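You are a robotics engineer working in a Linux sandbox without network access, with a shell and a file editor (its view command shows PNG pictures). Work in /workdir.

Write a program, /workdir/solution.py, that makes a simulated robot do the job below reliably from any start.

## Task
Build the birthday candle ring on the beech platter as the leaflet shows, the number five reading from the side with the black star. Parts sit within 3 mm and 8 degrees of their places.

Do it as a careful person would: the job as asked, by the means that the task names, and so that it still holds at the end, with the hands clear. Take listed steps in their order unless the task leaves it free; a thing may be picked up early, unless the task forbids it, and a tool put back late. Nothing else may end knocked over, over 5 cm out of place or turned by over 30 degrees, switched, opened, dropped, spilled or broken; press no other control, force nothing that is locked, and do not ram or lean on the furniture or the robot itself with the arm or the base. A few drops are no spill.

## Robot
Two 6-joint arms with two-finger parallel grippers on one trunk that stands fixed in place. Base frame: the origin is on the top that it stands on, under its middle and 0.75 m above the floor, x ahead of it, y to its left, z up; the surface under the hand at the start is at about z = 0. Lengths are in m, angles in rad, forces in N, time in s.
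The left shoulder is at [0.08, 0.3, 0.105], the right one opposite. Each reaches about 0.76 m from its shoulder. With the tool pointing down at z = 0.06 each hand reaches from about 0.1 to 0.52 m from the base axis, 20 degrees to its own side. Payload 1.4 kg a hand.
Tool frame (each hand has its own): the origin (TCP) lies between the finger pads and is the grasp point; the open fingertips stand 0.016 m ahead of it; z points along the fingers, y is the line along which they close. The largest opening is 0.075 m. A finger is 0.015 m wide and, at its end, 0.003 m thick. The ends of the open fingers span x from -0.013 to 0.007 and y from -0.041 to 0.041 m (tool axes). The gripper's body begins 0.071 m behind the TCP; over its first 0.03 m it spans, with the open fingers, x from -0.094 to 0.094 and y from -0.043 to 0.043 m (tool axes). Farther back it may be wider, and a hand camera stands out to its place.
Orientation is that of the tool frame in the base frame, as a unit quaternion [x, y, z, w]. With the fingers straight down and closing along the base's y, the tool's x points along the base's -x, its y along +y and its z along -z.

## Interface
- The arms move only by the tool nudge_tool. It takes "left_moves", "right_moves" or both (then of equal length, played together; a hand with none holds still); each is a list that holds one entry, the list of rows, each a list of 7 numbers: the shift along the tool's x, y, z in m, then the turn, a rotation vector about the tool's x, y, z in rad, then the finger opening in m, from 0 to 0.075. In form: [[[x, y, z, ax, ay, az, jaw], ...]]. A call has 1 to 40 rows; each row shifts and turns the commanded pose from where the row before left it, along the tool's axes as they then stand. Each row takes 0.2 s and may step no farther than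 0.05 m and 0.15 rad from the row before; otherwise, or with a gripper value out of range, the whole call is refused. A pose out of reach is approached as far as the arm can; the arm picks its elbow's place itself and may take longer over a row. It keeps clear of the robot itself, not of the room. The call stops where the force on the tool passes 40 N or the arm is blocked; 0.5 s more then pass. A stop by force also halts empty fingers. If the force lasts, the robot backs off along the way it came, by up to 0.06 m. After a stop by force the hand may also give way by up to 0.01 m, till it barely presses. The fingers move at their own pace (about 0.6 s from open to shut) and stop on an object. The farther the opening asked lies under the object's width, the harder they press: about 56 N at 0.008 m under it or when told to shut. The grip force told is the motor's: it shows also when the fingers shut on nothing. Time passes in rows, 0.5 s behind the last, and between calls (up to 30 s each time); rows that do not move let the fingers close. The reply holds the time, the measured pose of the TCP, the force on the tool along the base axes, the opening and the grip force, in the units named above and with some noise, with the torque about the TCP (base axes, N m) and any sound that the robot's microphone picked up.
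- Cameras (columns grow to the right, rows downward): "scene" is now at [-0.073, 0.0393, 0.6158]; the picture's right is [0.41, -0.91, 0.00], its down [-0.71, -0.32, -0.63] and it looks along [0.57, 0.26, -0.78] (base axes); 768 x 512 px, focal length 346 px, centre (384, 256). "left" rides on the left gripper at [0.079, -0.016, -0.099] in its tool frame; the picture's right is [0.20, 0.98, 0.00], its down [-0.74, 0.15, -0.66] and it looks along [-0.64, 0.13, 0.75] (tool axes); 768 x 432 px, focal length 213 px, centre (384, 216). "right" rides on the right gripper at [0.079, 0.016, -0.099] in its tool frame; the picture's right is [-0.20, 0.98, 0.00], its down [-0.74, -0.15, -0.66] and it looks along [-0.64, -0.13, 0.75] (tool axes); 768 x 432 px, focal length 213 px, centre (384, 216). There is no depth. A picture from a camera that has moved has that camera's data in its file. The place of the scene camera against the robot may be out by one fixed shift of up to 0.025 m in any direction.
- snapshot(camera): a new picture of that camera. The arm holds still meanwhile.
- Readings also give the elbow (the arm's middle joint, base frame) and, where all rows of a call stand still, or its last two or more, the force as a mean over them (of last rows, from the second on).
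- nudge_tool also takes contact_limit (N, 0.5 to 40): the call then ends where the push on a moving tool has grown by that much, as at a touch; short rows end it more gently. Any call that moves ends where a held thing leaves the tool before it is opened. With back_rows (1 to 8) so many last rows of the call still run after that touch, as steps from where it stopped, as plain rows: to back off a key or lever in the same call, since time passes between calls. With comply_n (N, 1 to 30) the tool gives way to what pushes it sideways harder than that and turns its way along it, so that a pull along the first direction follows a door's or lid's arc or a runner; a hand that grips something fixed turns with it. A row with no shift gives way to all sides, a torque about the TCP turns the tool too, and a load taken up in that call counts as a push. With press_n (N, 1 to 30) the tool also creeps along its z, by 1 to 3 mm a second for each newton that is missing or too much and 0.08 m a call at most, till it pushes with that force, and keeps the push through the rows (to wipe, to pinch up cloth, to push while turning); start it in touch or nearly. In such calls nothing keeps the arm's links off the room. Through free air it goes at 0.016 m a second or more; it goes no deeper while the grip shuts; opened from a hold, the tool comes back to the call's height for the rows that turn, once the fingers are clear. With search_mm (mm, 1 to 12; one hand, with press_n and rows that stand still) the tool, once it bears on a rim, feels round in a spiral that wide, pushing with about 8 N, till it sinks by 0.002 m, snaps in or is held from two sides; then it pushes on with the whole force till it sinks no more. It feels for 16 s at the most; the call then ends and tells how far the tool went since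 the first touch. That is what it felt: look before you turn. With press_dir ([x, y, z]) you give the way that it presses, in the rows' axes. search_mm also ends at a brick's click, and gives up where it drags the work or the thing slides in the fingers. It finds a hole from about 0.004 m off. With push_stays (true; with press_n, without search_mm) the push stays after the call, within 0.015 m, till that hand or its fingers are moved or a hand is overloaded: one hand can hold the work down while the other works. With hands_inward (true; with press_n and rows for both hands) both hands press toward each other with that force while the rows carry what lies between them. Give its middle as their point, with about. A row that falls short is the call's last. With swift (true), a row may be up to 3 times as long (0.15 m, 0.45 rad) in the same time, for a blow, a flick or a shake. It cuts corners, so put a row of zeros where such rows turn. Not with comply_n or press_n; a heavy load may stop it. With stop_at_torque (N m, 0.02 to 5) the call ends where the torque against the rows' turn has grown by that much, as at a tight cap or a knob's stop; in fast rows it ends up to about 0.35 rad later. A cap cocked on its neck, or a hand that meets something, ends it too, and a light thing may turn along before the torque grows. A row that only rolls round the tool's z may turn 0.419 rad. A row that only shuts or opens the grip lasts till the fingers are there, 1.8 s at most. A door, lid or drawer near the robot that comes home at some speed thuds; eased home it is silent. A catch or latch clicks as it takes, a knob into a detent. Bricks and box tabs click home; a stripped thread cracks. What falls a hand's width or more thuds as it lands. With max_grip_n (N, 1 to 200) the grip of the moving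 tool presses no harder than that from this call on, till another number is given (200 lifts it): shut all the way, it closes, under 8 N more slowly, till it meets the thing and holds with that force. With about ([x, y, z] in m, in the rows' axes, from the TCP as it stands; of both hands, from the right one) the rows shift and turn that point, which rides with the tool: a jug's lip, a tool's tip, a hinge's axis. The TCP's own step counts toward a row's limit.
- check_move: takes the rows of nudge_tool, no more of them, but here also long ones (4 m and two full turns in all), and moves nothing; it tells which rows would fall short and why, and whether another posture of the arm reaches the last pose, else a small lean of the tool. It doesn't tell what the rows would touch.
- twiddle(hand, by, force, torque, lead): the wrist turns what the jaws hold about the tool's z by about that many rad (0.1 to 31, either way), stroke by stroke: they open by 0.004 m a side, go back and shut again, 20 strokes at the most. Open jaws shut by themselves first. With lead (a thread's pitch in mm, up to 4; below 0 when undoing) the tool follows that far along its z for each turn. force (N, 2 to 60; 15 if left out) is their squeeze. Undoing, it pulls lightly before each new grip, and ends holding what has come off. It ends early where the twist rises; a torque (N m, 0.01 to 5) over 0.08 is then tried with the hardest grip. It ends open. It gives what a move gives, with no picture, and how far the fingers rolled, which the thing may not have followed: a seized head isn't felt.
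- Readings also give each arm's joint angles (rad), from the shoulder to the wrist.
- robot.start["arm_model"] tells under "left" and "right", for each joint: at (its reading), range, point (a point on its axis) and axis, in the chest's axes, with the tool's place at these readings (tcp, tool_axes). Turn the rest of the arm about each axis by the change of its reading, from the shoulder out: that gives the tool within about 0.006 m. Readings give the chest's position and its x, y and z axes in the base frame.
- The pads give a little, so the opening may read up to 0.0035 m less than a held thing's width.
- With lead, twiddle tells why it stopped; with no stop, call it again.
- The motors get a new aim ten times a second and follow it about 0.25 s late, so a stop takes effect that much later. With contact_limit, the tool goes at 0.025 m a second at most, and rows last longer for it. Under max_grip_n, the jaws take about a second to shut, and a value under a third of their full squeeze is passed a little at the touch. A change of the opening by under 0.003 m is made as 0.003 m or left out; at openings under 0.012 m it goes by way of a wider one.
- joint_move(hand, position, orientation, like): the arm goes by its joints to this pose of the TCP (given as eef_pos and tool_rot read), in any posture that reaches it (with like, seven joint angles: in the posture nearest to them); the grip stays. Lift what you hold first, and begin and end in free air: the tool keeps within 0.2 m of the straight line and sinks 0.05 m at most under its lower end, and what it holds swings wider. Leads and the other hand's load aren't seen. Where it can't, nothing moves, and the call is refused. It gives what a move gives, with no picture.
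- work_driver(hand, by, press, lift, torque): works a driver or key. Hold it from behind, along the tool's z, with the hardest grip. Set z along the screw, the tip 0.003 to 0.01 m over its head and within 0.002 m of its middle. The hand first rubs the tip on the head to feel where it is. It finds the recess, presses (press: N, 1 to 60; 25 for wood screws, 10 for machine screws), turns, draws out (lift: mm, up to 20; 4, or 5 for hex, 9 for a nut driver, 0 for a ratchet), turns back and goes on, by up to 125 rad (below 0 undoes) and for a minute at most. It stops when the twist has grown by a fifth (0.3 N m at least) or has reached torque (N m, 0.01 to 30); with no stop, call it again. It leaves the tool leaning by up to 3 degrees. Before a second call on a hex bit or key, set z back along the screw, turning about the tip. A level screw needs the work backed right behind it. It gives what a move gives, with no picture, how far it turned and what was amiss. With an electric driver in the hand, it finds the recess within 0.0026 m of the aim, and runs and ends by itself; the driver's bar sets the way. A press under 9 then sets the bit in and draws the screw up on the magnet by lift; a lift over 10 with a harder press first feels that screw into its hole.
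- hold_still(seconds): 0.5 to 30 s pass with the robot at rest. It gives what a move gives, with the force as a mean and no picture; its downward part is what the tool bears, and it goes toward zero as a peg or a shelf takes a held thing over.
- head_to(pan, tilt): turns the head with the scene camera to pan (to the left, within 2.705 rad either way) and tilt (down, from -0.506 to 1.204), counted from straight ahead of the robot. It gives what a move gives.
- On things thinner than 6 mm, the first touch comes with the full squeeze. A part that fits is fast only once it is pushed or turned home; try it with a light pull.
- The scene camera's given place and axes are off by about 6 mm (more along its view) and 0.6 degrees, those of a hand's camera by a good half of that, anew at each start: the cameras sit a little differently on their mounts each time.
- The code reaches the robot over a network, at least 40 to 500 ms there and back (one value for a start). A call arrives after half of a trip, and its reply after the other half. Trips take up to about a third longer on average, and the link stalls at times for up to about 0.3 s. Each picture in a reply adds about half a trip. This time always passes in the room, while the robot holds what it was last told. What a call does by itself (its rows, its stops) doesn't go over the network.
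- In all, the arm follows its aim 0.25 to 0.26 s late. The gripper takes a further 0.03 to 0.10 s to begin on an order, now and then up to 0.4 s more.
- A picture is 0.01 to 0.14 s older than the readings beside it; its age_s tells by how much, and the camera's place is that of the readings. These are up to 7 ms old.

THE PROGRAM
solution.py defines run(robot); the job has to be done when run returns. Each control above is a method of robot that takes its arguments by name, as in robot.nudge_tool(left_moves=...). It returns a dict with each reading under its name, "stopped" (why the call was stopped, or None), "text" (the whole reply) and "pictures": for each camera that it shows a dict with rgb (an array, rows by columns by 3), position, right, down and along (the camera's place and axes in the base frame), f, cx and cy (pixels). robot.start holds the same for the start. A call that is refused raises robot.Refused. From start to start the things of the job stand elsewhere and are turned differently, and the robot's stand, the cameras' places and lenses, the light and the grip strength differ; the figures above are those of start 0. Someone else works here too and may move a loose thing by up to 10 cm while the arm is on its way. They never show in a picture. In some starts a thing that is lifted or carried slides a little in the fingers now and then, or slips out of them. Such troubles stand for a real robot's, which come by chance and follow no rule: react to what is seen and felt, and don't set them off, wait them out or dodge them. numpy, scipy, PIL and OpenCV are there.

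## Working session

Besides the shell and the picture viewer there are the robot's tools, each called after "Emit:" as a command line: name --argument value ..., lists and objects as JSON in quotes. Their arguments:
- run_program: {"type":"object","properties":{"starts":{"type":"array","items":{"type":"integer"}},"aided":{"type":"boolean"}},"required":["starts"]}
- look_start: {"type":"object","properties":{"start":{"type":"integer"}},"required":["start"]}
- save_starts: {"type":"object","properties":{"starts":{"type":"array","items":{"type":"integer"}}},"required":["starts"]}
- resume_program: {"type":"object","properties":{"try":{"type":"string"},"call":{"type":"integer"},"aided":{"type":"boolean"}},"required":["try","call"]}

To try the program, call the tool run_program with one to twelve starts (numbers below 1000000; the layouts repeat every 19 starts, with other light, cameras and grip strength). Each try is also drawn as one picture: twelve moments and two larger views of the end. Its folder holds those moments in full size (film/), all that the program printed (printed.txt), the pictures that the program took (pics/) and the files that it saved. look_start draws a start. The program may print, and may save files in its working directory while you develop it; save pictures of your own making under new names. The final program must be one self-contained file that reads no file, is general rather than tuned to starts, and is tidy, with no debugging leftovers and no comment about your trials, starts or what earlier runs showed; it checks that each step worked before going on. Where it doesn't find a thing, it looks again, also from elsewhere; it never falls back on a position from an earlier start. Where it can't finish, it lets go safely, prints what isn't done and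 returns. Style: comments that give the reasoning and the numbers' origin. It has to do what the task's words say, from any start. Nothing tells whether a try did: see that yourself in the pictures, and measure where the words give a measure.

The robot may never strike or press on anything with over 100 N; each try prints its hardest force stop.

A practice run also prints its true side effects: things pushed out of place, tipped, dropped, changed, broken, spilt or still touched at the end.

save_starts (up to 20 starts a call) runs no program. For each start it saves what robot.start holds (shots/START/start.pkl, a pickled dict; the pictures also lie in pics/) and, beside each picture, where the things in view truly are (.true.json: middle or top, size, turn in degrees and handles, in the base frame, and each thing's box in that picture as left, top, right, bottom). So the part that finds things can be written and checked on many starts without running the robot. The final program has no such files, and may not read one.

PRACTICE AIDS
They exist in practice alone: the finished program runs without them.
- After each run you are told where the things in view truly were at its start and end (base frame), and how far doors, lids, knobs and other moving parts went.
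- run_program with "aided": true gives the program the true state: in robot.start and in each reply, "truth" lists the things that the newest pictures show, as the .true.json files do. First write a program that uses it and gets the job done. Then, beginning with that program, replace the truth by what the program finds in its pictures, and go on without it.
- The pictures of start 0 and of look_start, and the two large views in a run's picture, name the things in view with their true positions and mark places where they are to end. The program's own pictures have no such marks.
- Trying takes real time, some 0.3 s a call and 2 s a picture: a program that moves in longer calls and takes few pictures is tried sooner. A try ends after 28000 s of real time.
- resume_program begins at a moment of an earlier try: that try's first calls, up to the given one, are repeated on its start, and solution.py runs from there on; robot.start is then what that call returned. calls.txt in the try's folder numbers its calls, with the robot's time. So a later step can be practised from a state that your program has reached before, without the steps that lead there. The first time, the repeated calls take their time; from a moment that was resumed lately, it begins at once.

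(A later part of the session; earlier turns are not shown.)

View /workdir/v/m0.png

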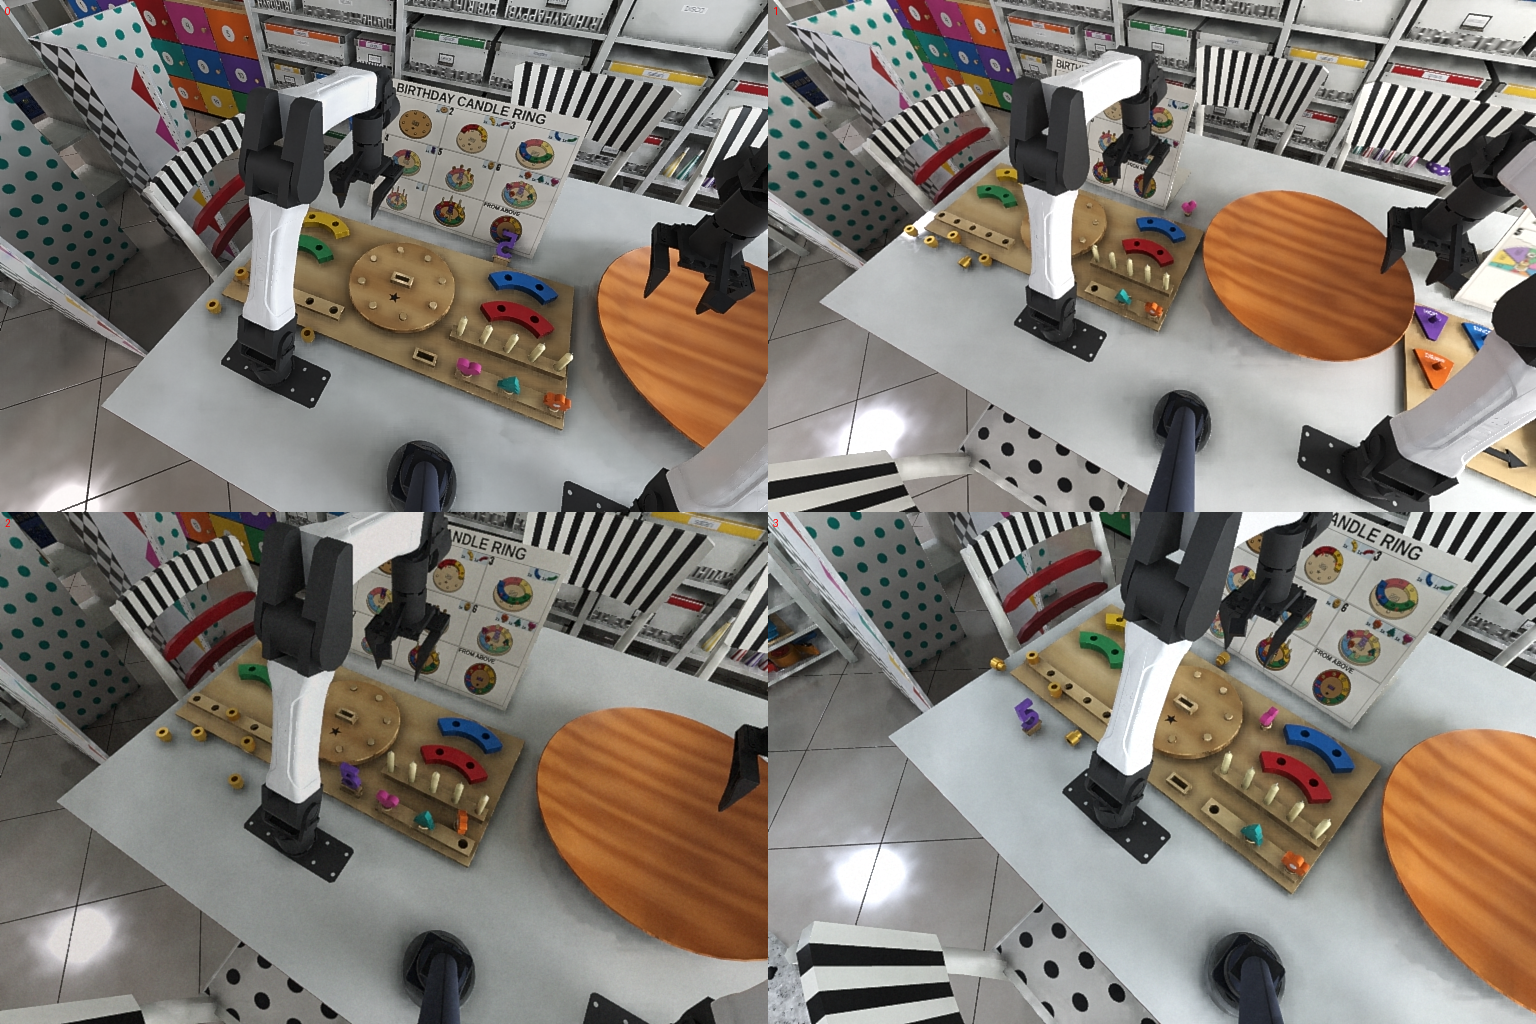

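View /workdir/v/l0.png

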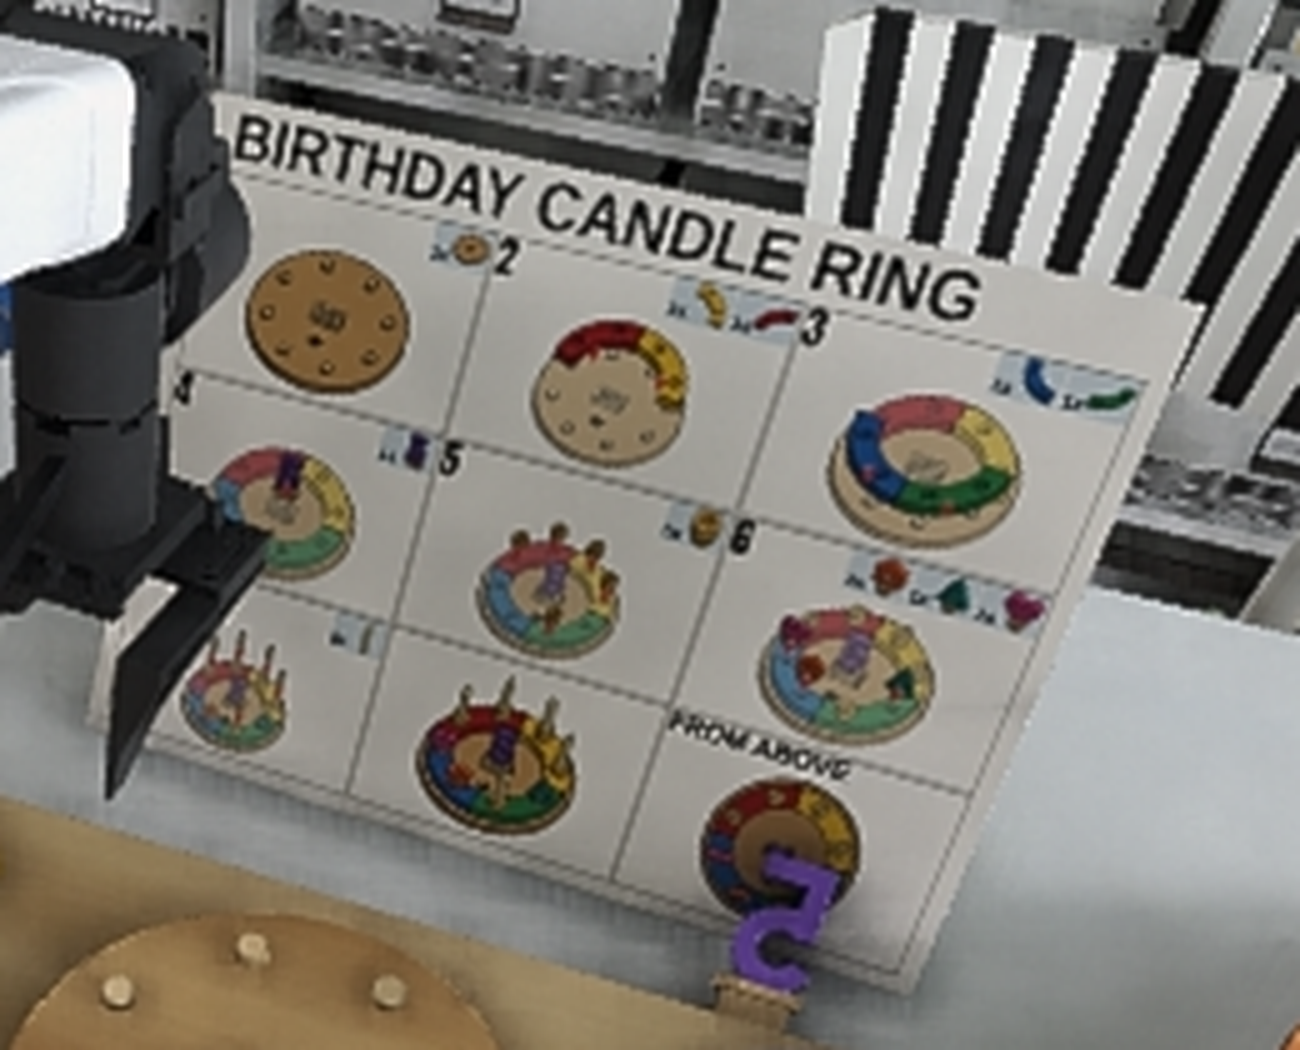

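View /workdir/v/m1.png

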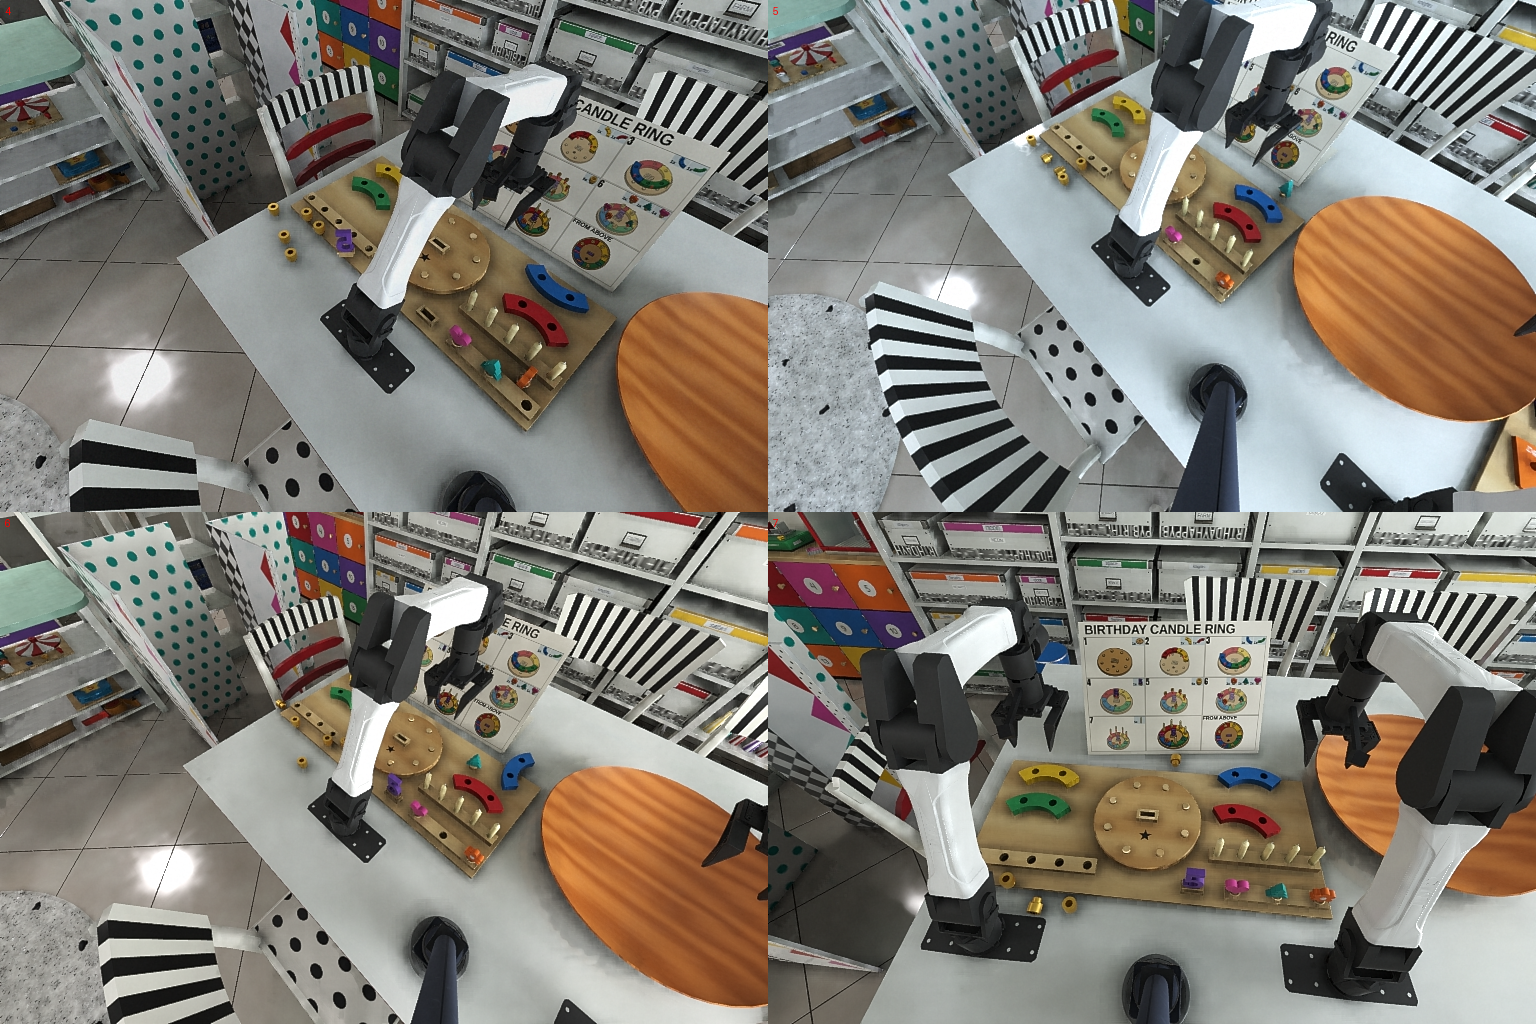

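View /workdir/v/m2.png

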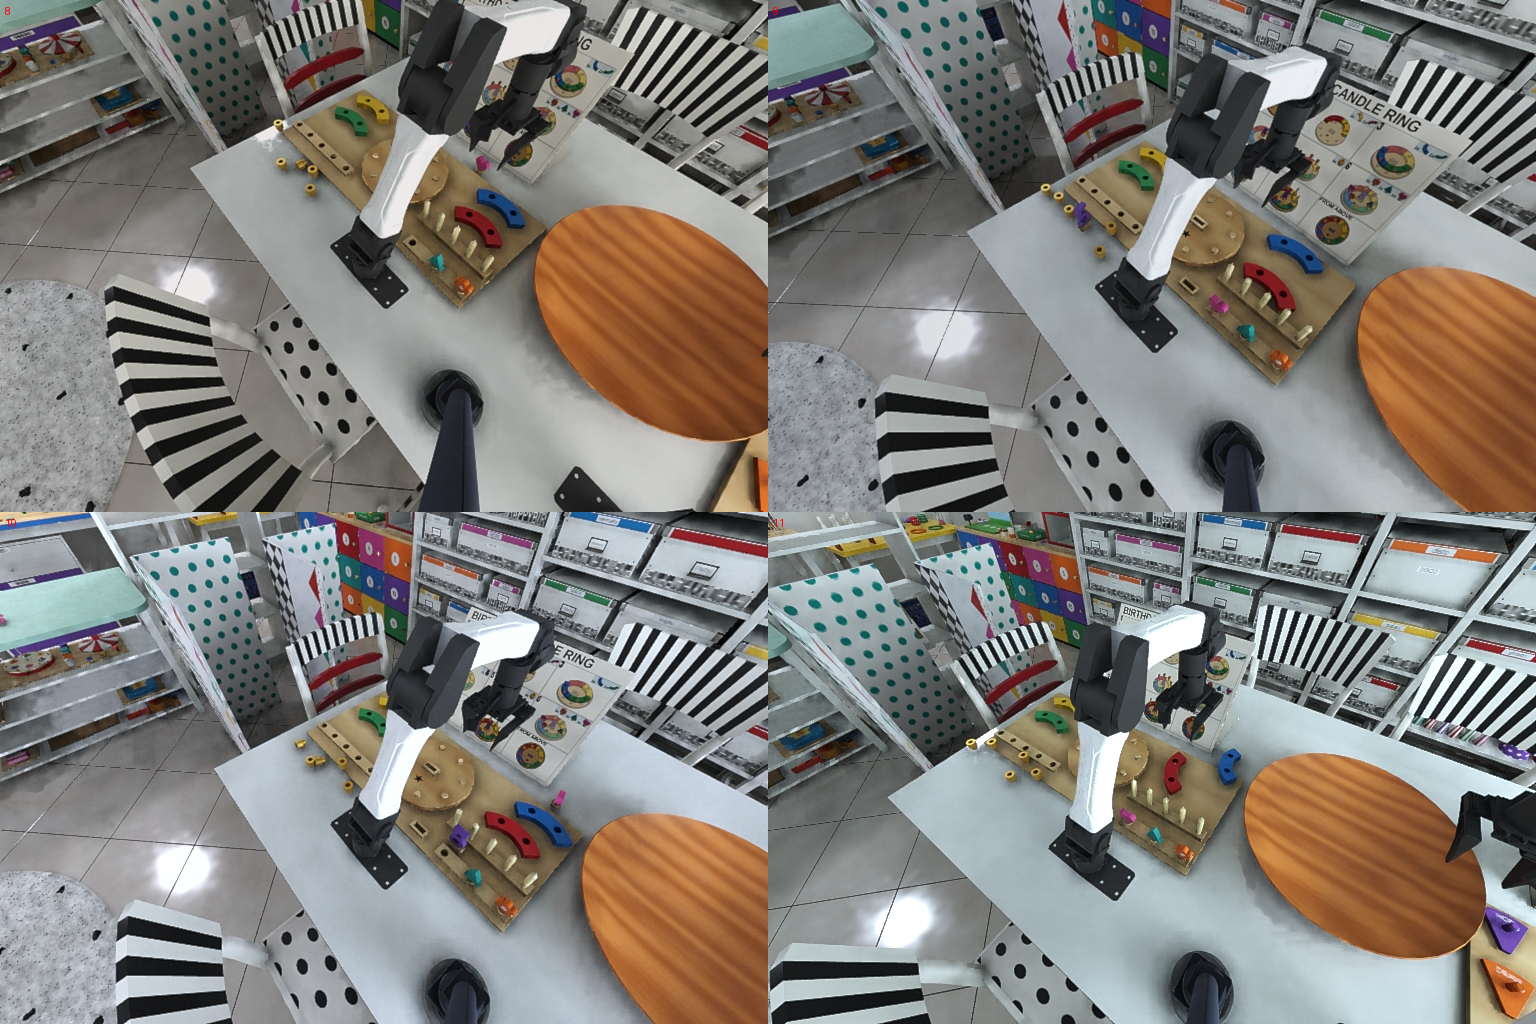

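View /workdir/v/m3.png

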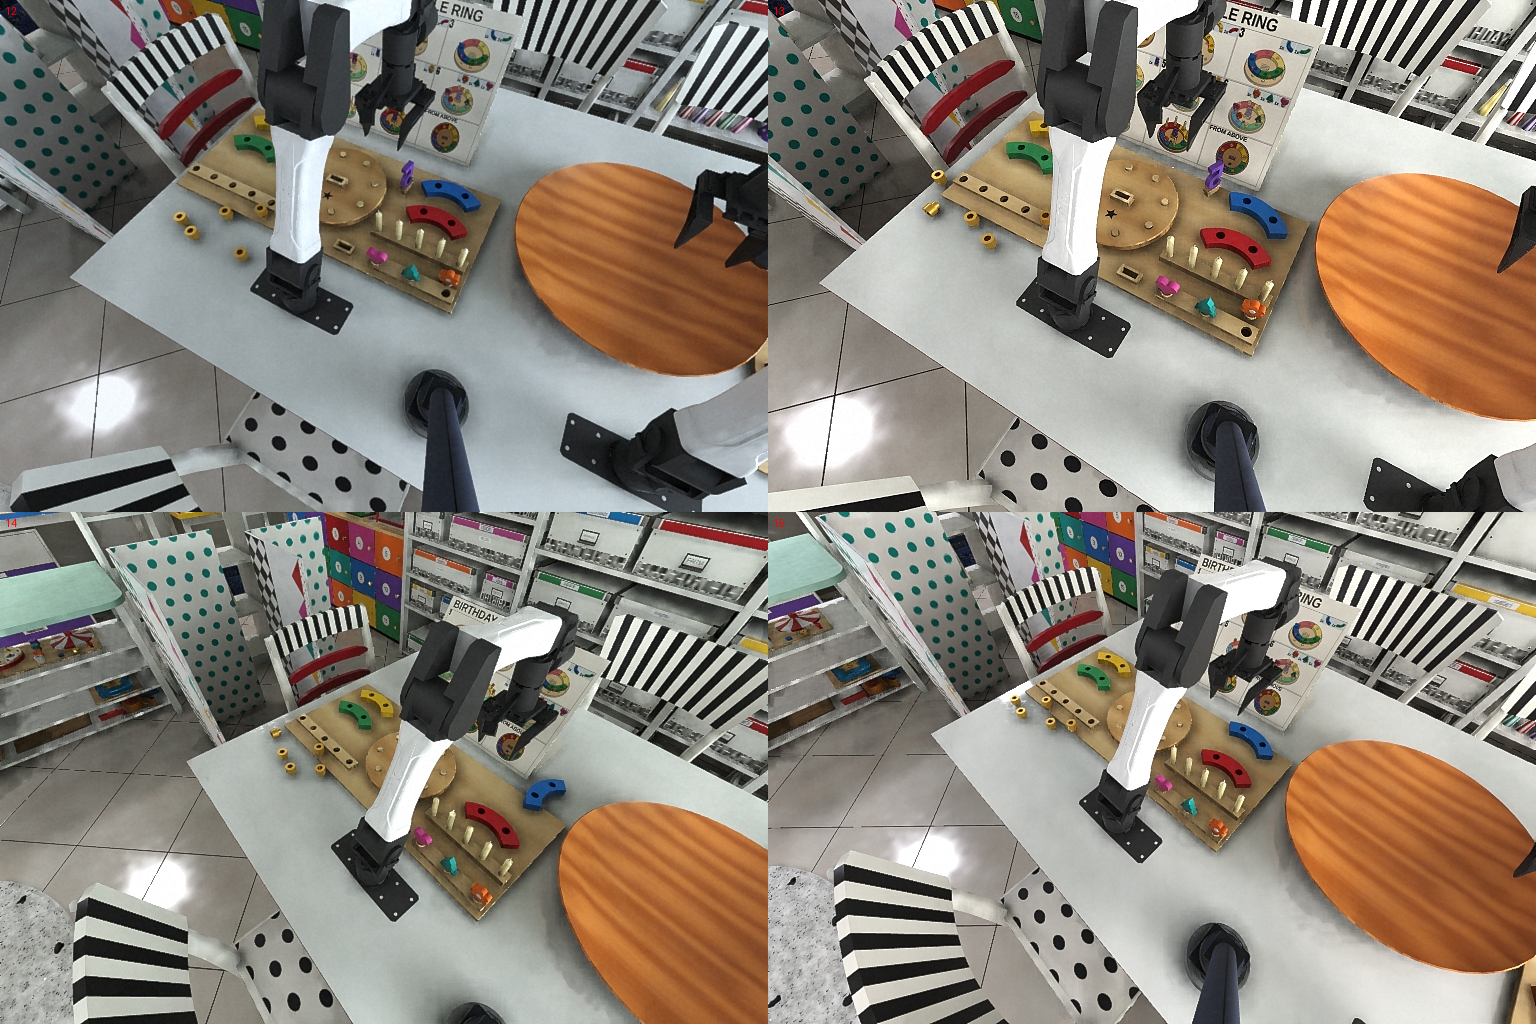

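View /workdir/v/m4.png

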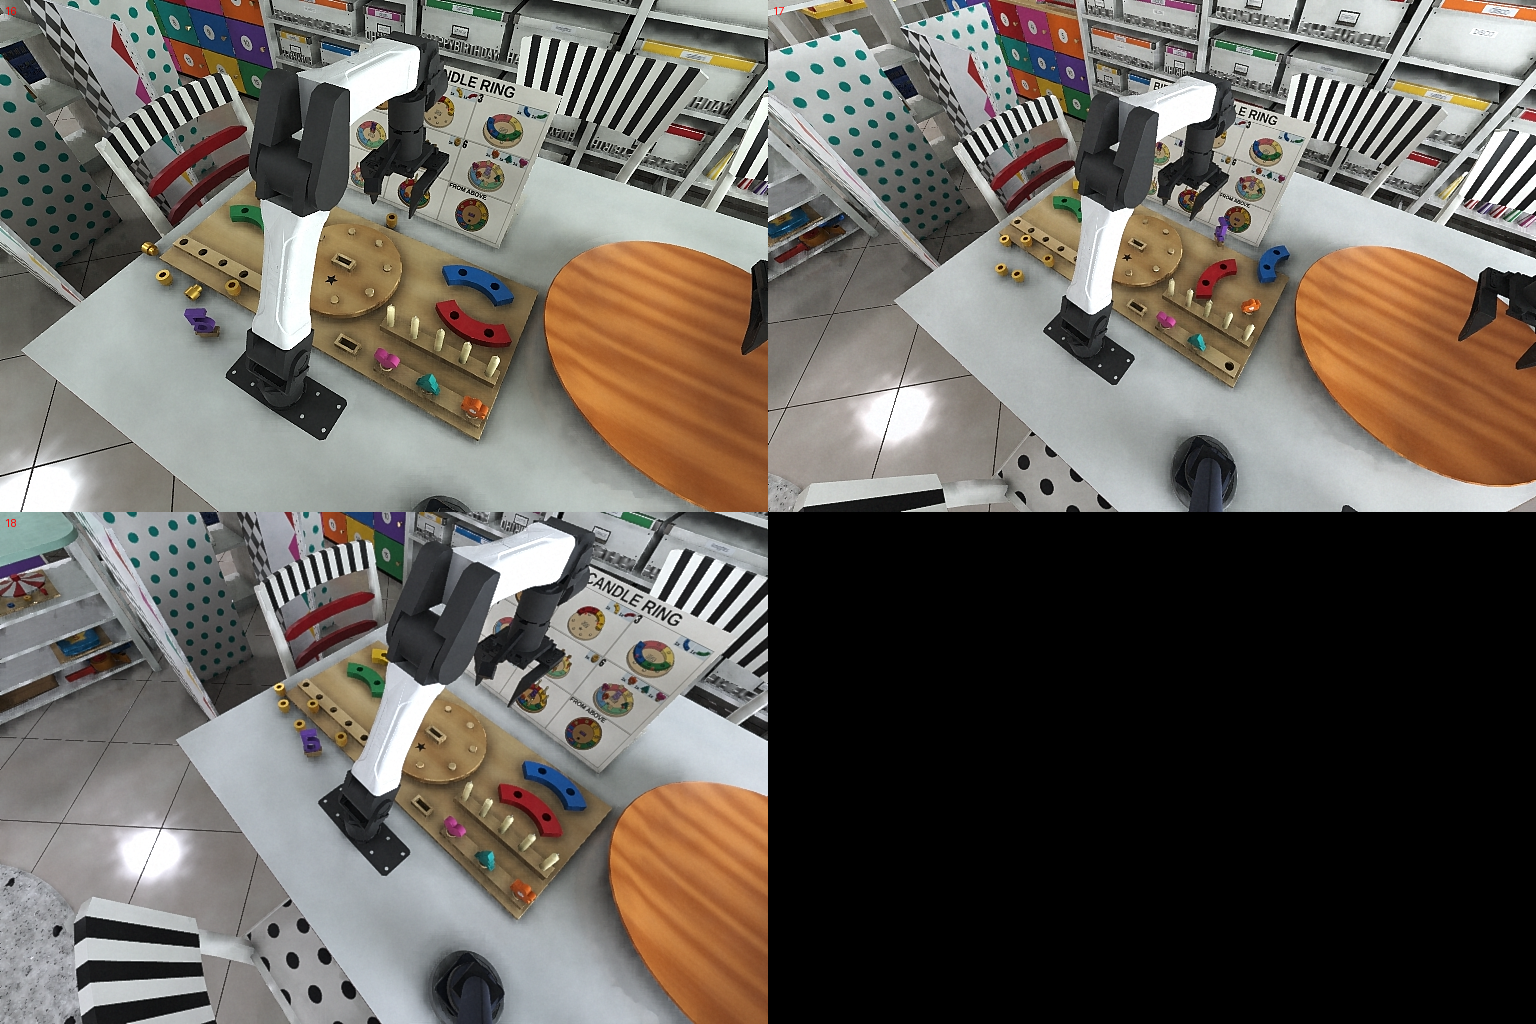

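```bash
cd /workdir; mkdir -p dev
cat > solution.py <<'E'
import numpy as np, time, pickle
from scipy.spatial.transform import Rotation as Rot
def T_of(r,h):
    T=np.eye(4); T[:3,:3]=Rot.from_quat(r[h+'_tool_rot']).as_matrix(); T[:3,3]=r[h+'_eef_pos']; return T
def pose(p,yaw=0,pitch=0):
    T=np.eye(4); T[:3,3]=p
    T[:3,:3]=Rot.from_euler('z',yaw,degrees=True).as_matrix()@Rot.from_euler('y',-pitch,degrees=True).as_matrix()@np.diag([-1.,1,-1]); return T
def rows(A,B,jaw,st=.03,sa=.12):
    rv=Rot.from_matrix(A[:3,:3].T@B[:3,:3]).as_rotvec(); d=B[:3,3]-A[:3,3]
    n=int(max(1,np.ceil(np.linalg.norm(d)/st),np.ceil(np.linalg.norm(rv)/sa)))
    out=[]
    for i in range(n):
        R=A[:3,:3]@Rot.from_rotvec(rv*i/n).as_matrix()
        out.append([*map(float,R.T@d/n),*map(float,rv/n),jaw])
    return out
def run(robot):
    log=[robot.start]
    print(robot.start.keys(), dir(robot))
    C=pose(robot.start['left_eef_pos']); C=T_of(robot.start,'left')
    def go(B,**k):
        nonlocal C
        t=time.time()
        r=robot.nudge_tool(left_moves=[rows(C,B,.075)],**k); C=B
        print('wall',time.time()-t,B[:3,3],list(r['pictures']),r['text']); log.append(r)
        return r
    print(robot.check_move(left_moves=[rows(C,pose([.3,.1,.3],-30,0),.075)]))
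    go(pose([.3,.2,.15],-20,10))
    go(pose([.36,.1,.2],-20,40))
    go(pose([.42,.05,.2],-10,45))
    go(pose([.42,-.03,.14],-20,40))
    go(pose([.42,.08,.13],-10,40))
    go(pose([.33,.05,.13],-30,10))
    t=time.time(); r=robot.snapshot(camera='left'); print(time.time()-t,r.keys(),r['text']); log.append(r)
    t=time.time(); r=robot.hold_still(seconds=1); print(time.time()-t,r['text'])
    print(r.get('truth'))
    print(log[-1].get('truth'))
    pickle.dump(log,open('log.pkl','wb'))
E
```

```text
(no output)
```

Emit:
run_program --starts '[7]' --aided true

```text
start 7: the program ran to its end; ended at 11 s after 9 calls; force stops 0; side effects: none; picture: runs/003_start7/film.png
truly, at the start (base frame, m): beech platter middle [0.3, 0.045, 0.026], turned -90.0 degrees; red ring quarter middle [0.321, -0.157, 0.02], turned -106.0 degrees; yellow ring quarter middle [0.393, 0.28, 0.02], turned -90.0 degrees; green ring quarter middle [0.313, 0.28, 0.02], turned -90.0 degrees; blue ring quarter middle [0.429, -0.172, 0.02], turned -89.0 degrees; candle cup middle [0.111, 0.224, 0.012], turned -90.0 degrees; birthday candle middle [0.234, -0.095, 0.047], turned -90.0 degrees; birthday candle middle [0.234, -0.139, 0.047], turned -90.0 degrees; candle cup middle [0.116, 0.162, 0.013], turned -72.0 degrees; birthday candle middle [0.234, -0.183, 0.047], turned -90.0 degrees; candle cup middle [0.144, 0.282, 0.024], turned 141.0 degrees; birthday candle middle [0.234, -0.227, 0.047], turned -90.0 degrees; candle cup middle [0.472, -0.004, 0.012], turned 89.0 degrees; birthday candle middle [0.234, -0.271, 0.047], turned -90.0 degrees; heart figure middle [0.168, -0.125, 0.034], turned -90.0 degrees; tree figure middle [0.168, -0.198, 0.038],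 turned -90.0 degrees
truly, at the end (base frame, m): beech platter middle [0.3, 0.045, 0.026], turned -90.0 degrees; red ring quarter middle [0.321, -0.157, 0.02], turned -106.0 degrees; yellow ring quarter middle [0.393, 0.28, 0.02], turned -90.0 degrees; green ring quarter middle [0.313, 0.28, 0.02], turned -90.0 degrees; blue ring quarter middle [0.429, -0.172, 0.02], turned -89.0 degrees; candle cup middle [0.111, 0.224, 0.012], turned -90.0 degrees; birthday candle middle [0.234, -0.095, 0.047], turned -90.0 degrees; birthday candle middle [0.234, -0.139, 0.047], turned -90.0 degrees; candle cup middle [0.116, 0.162, 0.013], turned -72.0 degrees; birthday candle middle [0.234, -0.183, 0.047], turned -90.0 degrees; candle cup middle [0.144, 0.282, 0.024], turned 141.0 degrees; birthday candle middle [0.234, -0.227, 0.047], turned -90.0 degrees; candle cup middle [0.472, -0.004, 0.012], turned 89.0 degrees; birthday candle middle [0.234, -0.271, 0.047], turned -90.0 degrees; heart figure middle [0.168, -0.125, 0.034], turned -90.0 degrees; tree figure middle [0.168, -0.198, 0.038], turned -90.0 degrees
0.058]}, {'name': 'tree figure', 'centre': [0.168, -0.198, 0.038], 'size': [0.038, 0.022, 0.053], 'yaw': -90.0, 'tilt': 0, 'foot_top_z': [0.011, 0.064]}]
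[{'name': 'beech platter', 'centre': [0.3, 0.045, 0.026], 'size': [0.22, 0.22, 0.03], 'yaw': -90.0, 'tilt': 0, 'foot_top_z': [0.011, 0.041]}, {'name': 'red ring quarter', 'centre': [0.321, -0.157, 0.02], 'size': [0.14, 0.053, 0.018], 'yaw': -106.0, 'tilt': 0, 'foot_top_z': [0.011, 0.029]}, {'name': 'yellow ring quarter', 'centre': [0.393, 0.28, 0.02], 'size': [0.14, 0.053, 0.018], 'yaw': -90.0, 'tilt': 0, 'foot_top_z': [0.011, 0.029]}, {'name': 'green ring quarter', 'centre': [0.313, 0.28, 0.02], 'size': [0.14, 0.053, 0.018], 'yaw': -90.0, 'tilt': 0, 'foot_top_z': [0.011, 0.029]}, {'name': 'blue ring quarter', 'centre': [0.429, -0.172, 0.02], 'size': [0.14, 0.053, 0.018], 'yaw': -89.0, 'tilt': 0, 'foot_top_z': [0.011, 0.029]}, {'name': 'candle cup', 'centre': [0.111, 0.224, 0.012], 'size': [0.024, 0.024, 0.026], 'yaw': -90.0, 'tilt': 90, 'foot_top_z': [-0.005, 0.029]}, {'name': 'birthday candle', 'centre': [0.234, -0.095, 0.047], 'size': [0.012, 0.012, 0.072], 'yaw': -90.0, 'tilt': 0, 'foot_top_z': [0.011, 0.083]}, {'name': 'birthday candle', 'centre': [0.234, -0.139, 0.047], 'size': [0.012, 0.012, 0.072], 'yaw': -90.0, 'tilt': 0, 'foot_top_z': [0.011, 0.083]}, {'name': 'candle cup', 'centre': [0.116, 0.162, 0.013], 'size': [0.024, 0.024, 0.026], 'yaw': -72.0, 'tilt': 0, 'foot_top_z': [0.0, 0.026]}, {'name': 'birthday candle', 'centre': [0.234, -0.183, 0.047], 'size': [0.012, 0.012, 0.072], 'yaw': -90.0, 'tilt': 0, 'foot_top_z': [0.011, 0.083]}, {'name': 'candle cup', 'centre': [0.144, 0.282, 0.024], 'size': [0.024, 0.024, 0.026], 'yaw': 141.0, 'tilt': 0, 'foot_top_z': [0.011, 0.037]}, {'name': 'birthday candle', 'centre': [0.234, -0.227, 0.047], 'size': [0.012, 0.012, 0.072], 'yaw': -90.0, 'tilt': 0, 'foot_top_z': [0.011, 0.083]}, {'name': 'candle cup', 'centre': [0.472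, -0.004, 0.012], 'size': [0.024, 0.024, 0.026], 'yaw': 89.0, 'tilt': 90, 'foot_top_z': [-0.003, 0.026]}, {'name': 'birthday candle', 'centre': [0.234, -0.271, 0.047], 'size': [0.012, 0.012, 0.072], 'yaw': -90.0, 'tilt': 0, 'foot_top_z': [0.011, 0.083]}, {'name': 'heart figure', 'centre': [0.168, -0.125, 0.034], 'size': [0.04, 0.022, 0.047], 'yaw': -90.0, 'tilt': 0, 'foot_top_z': [0.011, 0.058]}, {'name': 'tree figure', 'centre': [0.168, -0.198, 0.038], 'size': [0.038, 0.022, 0.053], 'yaw': -90.0, 'tilt': 0, 'foot_top_z': [0.011, 0.064]}]
```

```bash
cd /workdir; ls -R runs/003_start7 | head -60; cut -c1-600 runs/003_start7/printed.txt | head -90; cat runs/003_start7/calls.txt | cut -c1-200
```

```text
runs/003_start7:
calls.txt
film
film.png
log.pkl
pics
printed.txt
solution.py

runs/003_start7/film:
00_0s.png
01_0s.png
02_6s.png
03_6s.png
04_6s.png
05_6s.png
06_11s.png
07_11s.png
08_11s.png
09_11s.png
10_11s.png
11_11s.png

runs/003_start7/pics:
000_left.json
000_left.png
000_right.json
000_right.png
000_scene.json
000_scene.png
009_left.json
009_left.png
dict_keys(['stopped', 'text', 'time_s', 'left_eef_pos', 'left_tool_rot', 'left_contact_force', 'left_torque', 'left_finger_gap', 'left_gripper_force', 'left_joint angles', 'left_elbow', 'right_eef_pos', 'right_tool_rot', 'right_contact_force', 'right_torque', 'right_finger_gap', 'right_gripper_force', 'right_joint angles', 'right_elbow', 'chest position', 'chest axes', 'head pan, tilt', 'truth', 'pictures', 'arm_model']) ['Refused', '__class__', '__delattr__', '__dict__', '__dir__', '__doc__', '__eq__', '__firstlineno__', '__format__', '__ge__', '__getattr__', '__getattribute__', '__getstate__
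{'stopped': None, 'text': 'left hand would fall short: row 3, 4, 5, 6, 7, 8, 9, 10 (row 3: joint 4 at its end (1 is at the shoulder); short by 0.011 m and 0.017 rad; no clear posture reaches the last pose from here; it does with the tool turned by [-0.262, -0.454, 0.0] rad about the base axes)', 'left hand would fall short': 'row 3, 4, 5, 6, 7, 8, 9, 10 (row 3: joint 4 at its end (1 is at the shoulder); short by 0.011 m and 0.017 rad; no clear posture reaches the last pose from here; it does with the tool turned by [-0.262, -0.454, 0.0] rad about the base axes)', 'truth': [{'name': 'beech plat
wall 1.2275481224060059 [0.3  0.2  0.15] [] time_s: 2.0
left_eef_pos: [0.3001, 0.1987, 0.1504]
left_tool_rot: [0.174, 0.981, -0.017, 0.084]
left_contact_force: [3.5, -1.4, 1.9]
left_torque: [0.0, 0.08, 0.02]
left_finger_gap: 0.075
left_gripper_force: 0.1
left_joint angles: [0.394, -0.03, 0.0, 1.737, 1.264, 1.574, 0.044]
left_elbow: [0.071, 0.295, 0.3691]
right_eef_pos: [0.3977, -0.2977, 0.1313]
right_tool_rot: [0.003, 1.0, 0.002, 0.0]
right_contact_force: [0.4, 0.1, 0.7]
right_torque: [-0.03, -0.04, 0.02]
right_finger_gap: 0.075
right_gripper_force: 0.1
right_joint angles: [0.003, 0.433, 0.0, 1.271, 1.438, 1.567, 0.01]
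right_elbow: [0.1908, -0.2991, 0.3448]
left joints allow a turn about the tool's z of: [2.269, -2.094]
chest position: [0.0001, -0.0001, 0.105]
chest axes: [[1.0, 0.0, 0.0], [0.0, 1.0, 0.0], [0.0, 0.0, 1.0]]
head pan, tilt: [0.112, 0.89]
wall 1.119722843170166 [0.36 0.1  0.2 ] [] time_s: 3.6
left_eef_pos: [0.3581, 0.0993, 0.1986]
left_tool_rot: [0.166, 0.926, -0.057, 0.334]
left_contact_force: [-0.9, 1.4, -1.3]
left_torque: [-0.03, 0.06, -0.05]
left_finger_gap: 0.075
left_gripper_force: 0.0
left_joint angles: [0.654, -0.091, 0.0, 1.723, 0.843, 1.765, 0.232]
left_elbow: [0.057, 0.302, 0.3679]
right_eef_pos: [0.3977, -0.2977, 0.1313]
right_tool_rot: [0.003, 1.0, 0.002, 0.0]
right_contact_force: [-0.8, 0.1, -0.3]
right_torque: [0.01, -0.02, -0.01]
right_finger_gap: 0.075
right_gripper_force: 0.0
right_joint angles: [0.003, 0.433, 0.0, 1.271, 1.438, 1.567, 0.01]
right_elbow: [0.1908, -0.2991, 0.3448]
left joints allow a turn about the tool's z of: [2.443, -1.745]
chest position: [0.0001, -0.0001, 0.105]
chest axes: [[1.0, 0.0, 0.0], [0.0, 1.0, 0.0], [0.0, 0.0, 1.0]]
head pan, tilt: [0.112, 0.89]
wall 0.9050257205963135 [0.42 0.05 0.2 ] [] time_s: 4.8
left_eef_pos: [0.418, 0.0507, 0.1985]
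left_tool_rot: [0.085, 0.921, -0.034, 0.38]
left_contact_force: [-3.6, 3.5, -3.9]
left_torque: [0.07, 0.12, -0.1]
left_finger_gap: 0.075
left_gripper_force: 0.0
left_joint angles: [0.709, 0.161, 0.0, 1.499, 0.771, 1.936, 0.389]
left_elbow: [0.1072, 0.259, 0.3661]
right_eef_pos: [0.3977, -0.2977, 0.1313]
right_tool_rot: [0.003, 1.0, 0.002, 0.0]
right_contact_force: [-0.5, 0.3, -0.5]
right_torque: [0.01, 0.02, -0.02]
right_finger_gap: 0.075
right_gripper_force: 0.0
right_joint angles: [0.003, 0.433, 0.0, 1.271, 1.438, 1.567, 0.01]
right_elbow: [0.1908, -0.2991, 0.3448]
left joints allow a turn about the tool's z of: [2.443, -1.571]
chest position: [0.0001, -0.0001, 0.105]
chest axes: [[1.0, 0.0, 0.0], [0.0, 1.0, 0.0], [0.0, 0.0, 1.0]]
head pan, tilt: [0.112, 0.89]
wall 0.990241289138794 [ 0.42 -0.03  0.14] [] time_s: 6.2
left_eef_pos: [0.4202, -0.0284, 0.1404]
left_tool_rot: [0.16, 0.926, -0.057, 0.337]
left_contact_force: [-5.3, 6.7, -2.6]
left_torque: [0.01, -0.02, 0.03]
left_finger_gap: 0.075
left_gripper_force: 0.0
left_joint angles: [0.806, 0.407, 0.0, 1.374, 0.719, 1.864, 0.367]
left_elbow: [0.146, 0.21, 0.3469]
right_eef_pos: [0.3977, -0.2977, 0.1313]
right_tool_rot: [0.003, 1.0, 0.002, 0.0]
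right_contact_force: [0.3, 1.1, 0.3]
right_torque: [-0.03, 0.03, 0.0]
right_finger_gap: 0.075
right_gripper_force: 0.0
right_joint angles: [0.003, 0.433, 0.0, 1.271, 1.438, 1.567, 0.01]
right_elbow: [0.1908, -0.2991, 0.3448]
left joints allow a turn about the tool's z of: [2.443, -1.745]
chest position: [0.0001, -0.0001, 0.105]
chest axes: [[1.0, 0.0, 0.0], [0.0, 1.0, 0.0], [0.0, 0.0, 1.0]]
head pan, tilt: [0.112, 0.89]
wall 1.2154624462127686 [0.42 0.08 0.13] [] time_s: 7.7
left_eef_pos: [0.4189, 0.0806, 0.1289]
left_tool_rot: [0.082, 0.937, -0.027, 0.339]
left_contact_force: [3.5, -3.3, 1.8]
1 0.1 s check_move
2 2.0 s nudge_tool
3 3.6 s nudge_tool
4 4.8 s nudge_tool
5 6.2 s nudge_tool
6 7.7 s nudge_tool
7 9.5 s nudge_tool
8 9.6 s snapshot
9 11.3 s hold_still
```

View /workdir/runs/003_start7/film.png

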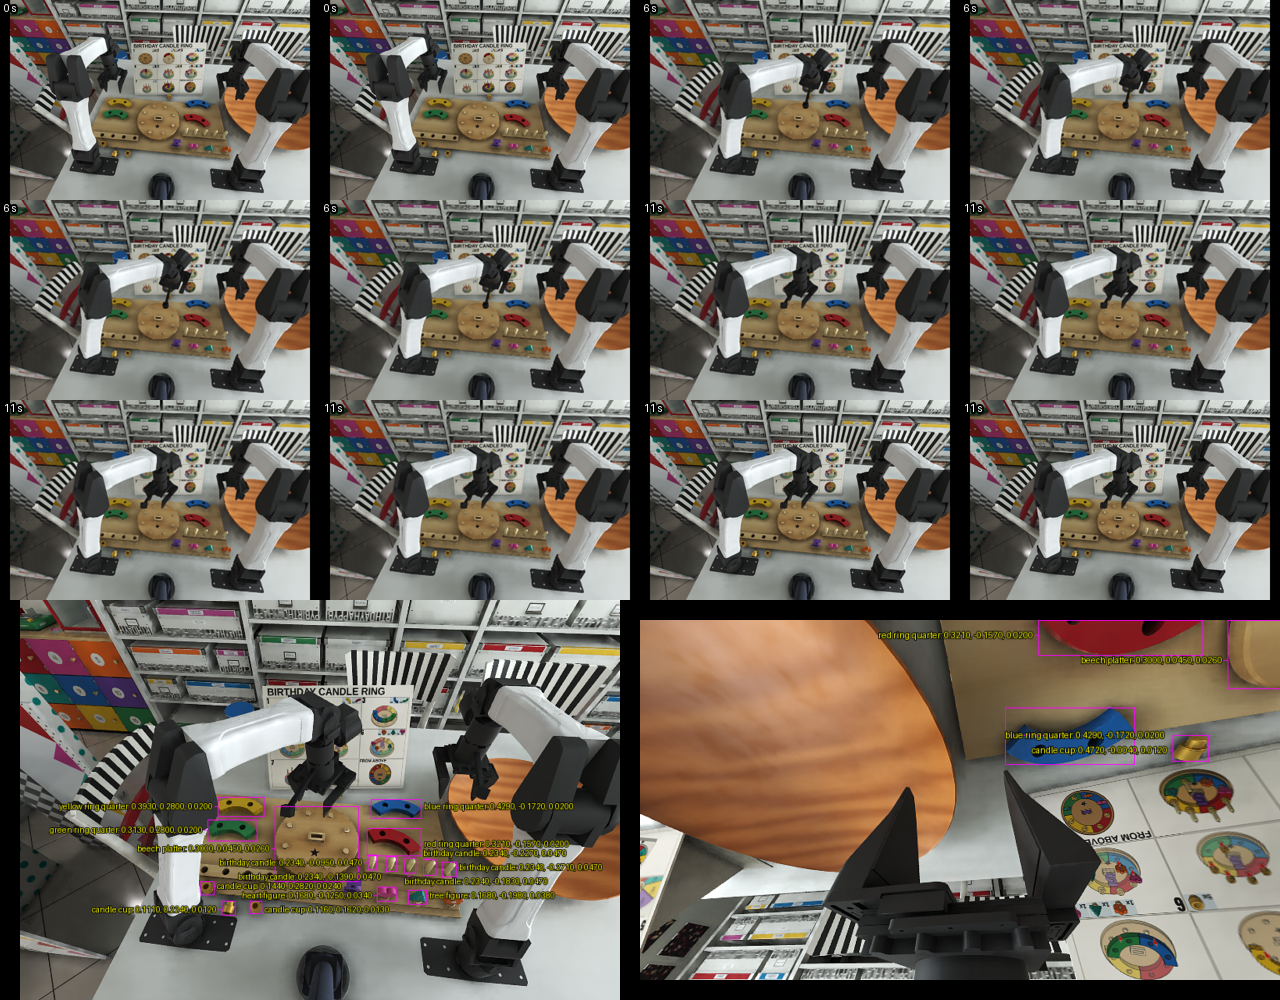

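```bash
cd /workdir; cat > dev/head0.py <<'E'
import numpy as np, time, pickle
from scipy.spatial.transform import Rotation as Rot
def T_of(r,h):
    T=np.eye(4); T[:3,:3]=Rot.from_quat(r[h+'_tool_rot']).as_matrix(); T[:3,3]=r[h+'_eef_pos']; return T
def pose(p,yaw=0,pitch=0,roll=0):
    T=np.eye(4); T[:3,3]=p
    T[:3,:3]=Rot.from_euler('z',yaw,degrees=True).as_matrix()@Rot.from_euler('y',-pitch,degrees=True).as_matrix()@Rot.from_euler('x',roll,degrees=True).as_matrix()@np.diag([-1.,1,-1]); return T
def rows(A,B,jaw,st=.03,sa=.12):
    rv=Rot.from_matrix(A[:3,:3].T@B[:3,:3]).as_rotvec(); d=B[:3,3]-A[:3,3]
    n=int(max(1,np.ceil(np.linalg.norm(d)/st),np.ceil(np.linalg.norm(rv)/sa)))
    out=[]
    for i in range(n):
        R=A[:3,:3]@Rot.from_rotvec(rv*i/n).as_matrix()
        out.append([*map(float,R.T@d/n),*map(float,rv/n),jaw])
    return out
class Bot:
    def __init__(s,robot):
        s.r=robot; s.log=[robot.start]; s.C={h:T_of(robot.start,h) for h in('left','right')}; s.jaw={'left':.075,'right':.075}
    def go(s,h,B,jaw=None,snap=True,**k):
        if jaw is not None: s.jaw[h]=jaw
        r=s.r.nudge_tool(**{h+'_moves':[rows(s.C[h],B,s.jaw[h])+[[0,0,0,0,0,0,s.jaw[h]]]*2]},**k); s.C[h]=B
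        T=T_of(r,h); e=Rot.from_matrix(T[:3,:3]@B[:3,:3].T).as_rotvec(degrees=True)
        print(len(s.log),h,B[:3,3],'err',np.round((T[:3,3]-B[:3,3])*1e3,1),np.round(e,1),r['stopped'],r[h+'_contact_force'],r[h+'_finger_gap'],r[h+'_joint angles'])
        if snap: s.snap(h,B)
        return r
    def snap(s,c,B=None):
        r=s.r.snapshot(camera=c); r['cmd']=B; r['cam']=c; s.log.append(r); return r
    def save(s): pickle.dump(s.log,open('log.pkl','wb'))
E
cat dev/head0.py > solution.py; cat >> solution.py <<'E'
def run(robot):
    b=Bot(robot); L='left'; R='right'
    b.go(L,pose([.36,.15,.2],-20,40),snap=False)
    b.go(L,pose([.47,.06,.2],-10,45))
    b.go(L,pose([.46,-.04,.16],-20,40))
    b.go(L,pose([.46,-.04,.09],-10,30))
    b.go(L,pose([.46,.04,.09],-10,30))
    b.go(L,pose([.46,.14,.12],-10,30))
    b.go(L,pose([.45,.02,.09],-50,0))
    b.go(L,pose([.36,.045,.12],0,0))
    b.go(L,pose([.34,.045,.08],0,0))
    b.go(L,pose([.30,.045,.08],-30,0))
    b.go(L,pose([.30,.045,.12],-90,0))
    b.go(L,pose([.30,.045,.12],-40,-20))
    b.go(L,pose([.36,.28,.12],0,0))
    b.go(L,pose([.33,.28,.07],0,0))
    b.go(L,pose([.25,.28,.1],0,-20))
    b.go(L,pose([.22,.4,.1],30,0))
    b.go(L,pose([.2,.5,.12],60,0))
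    b.go(R,pose([.36,-.17,.13],20,0))
    b.go(R,pose([.25,-.17,.13],30,0))
    b.go(R,pose([.17,-.13,.11],60,0))
    b.go(R,pose([.17,-.05,.13],90,0))
    b.go(R,pose([.17,-.05,.13],20,0))
    b.go(R,pose([.17,.05,.13],80,0))
    b.go(R,pose([.14,.15,.06],80,30))
    b.snap('scene')
    b.save()
E
```

```text
(no output)
```

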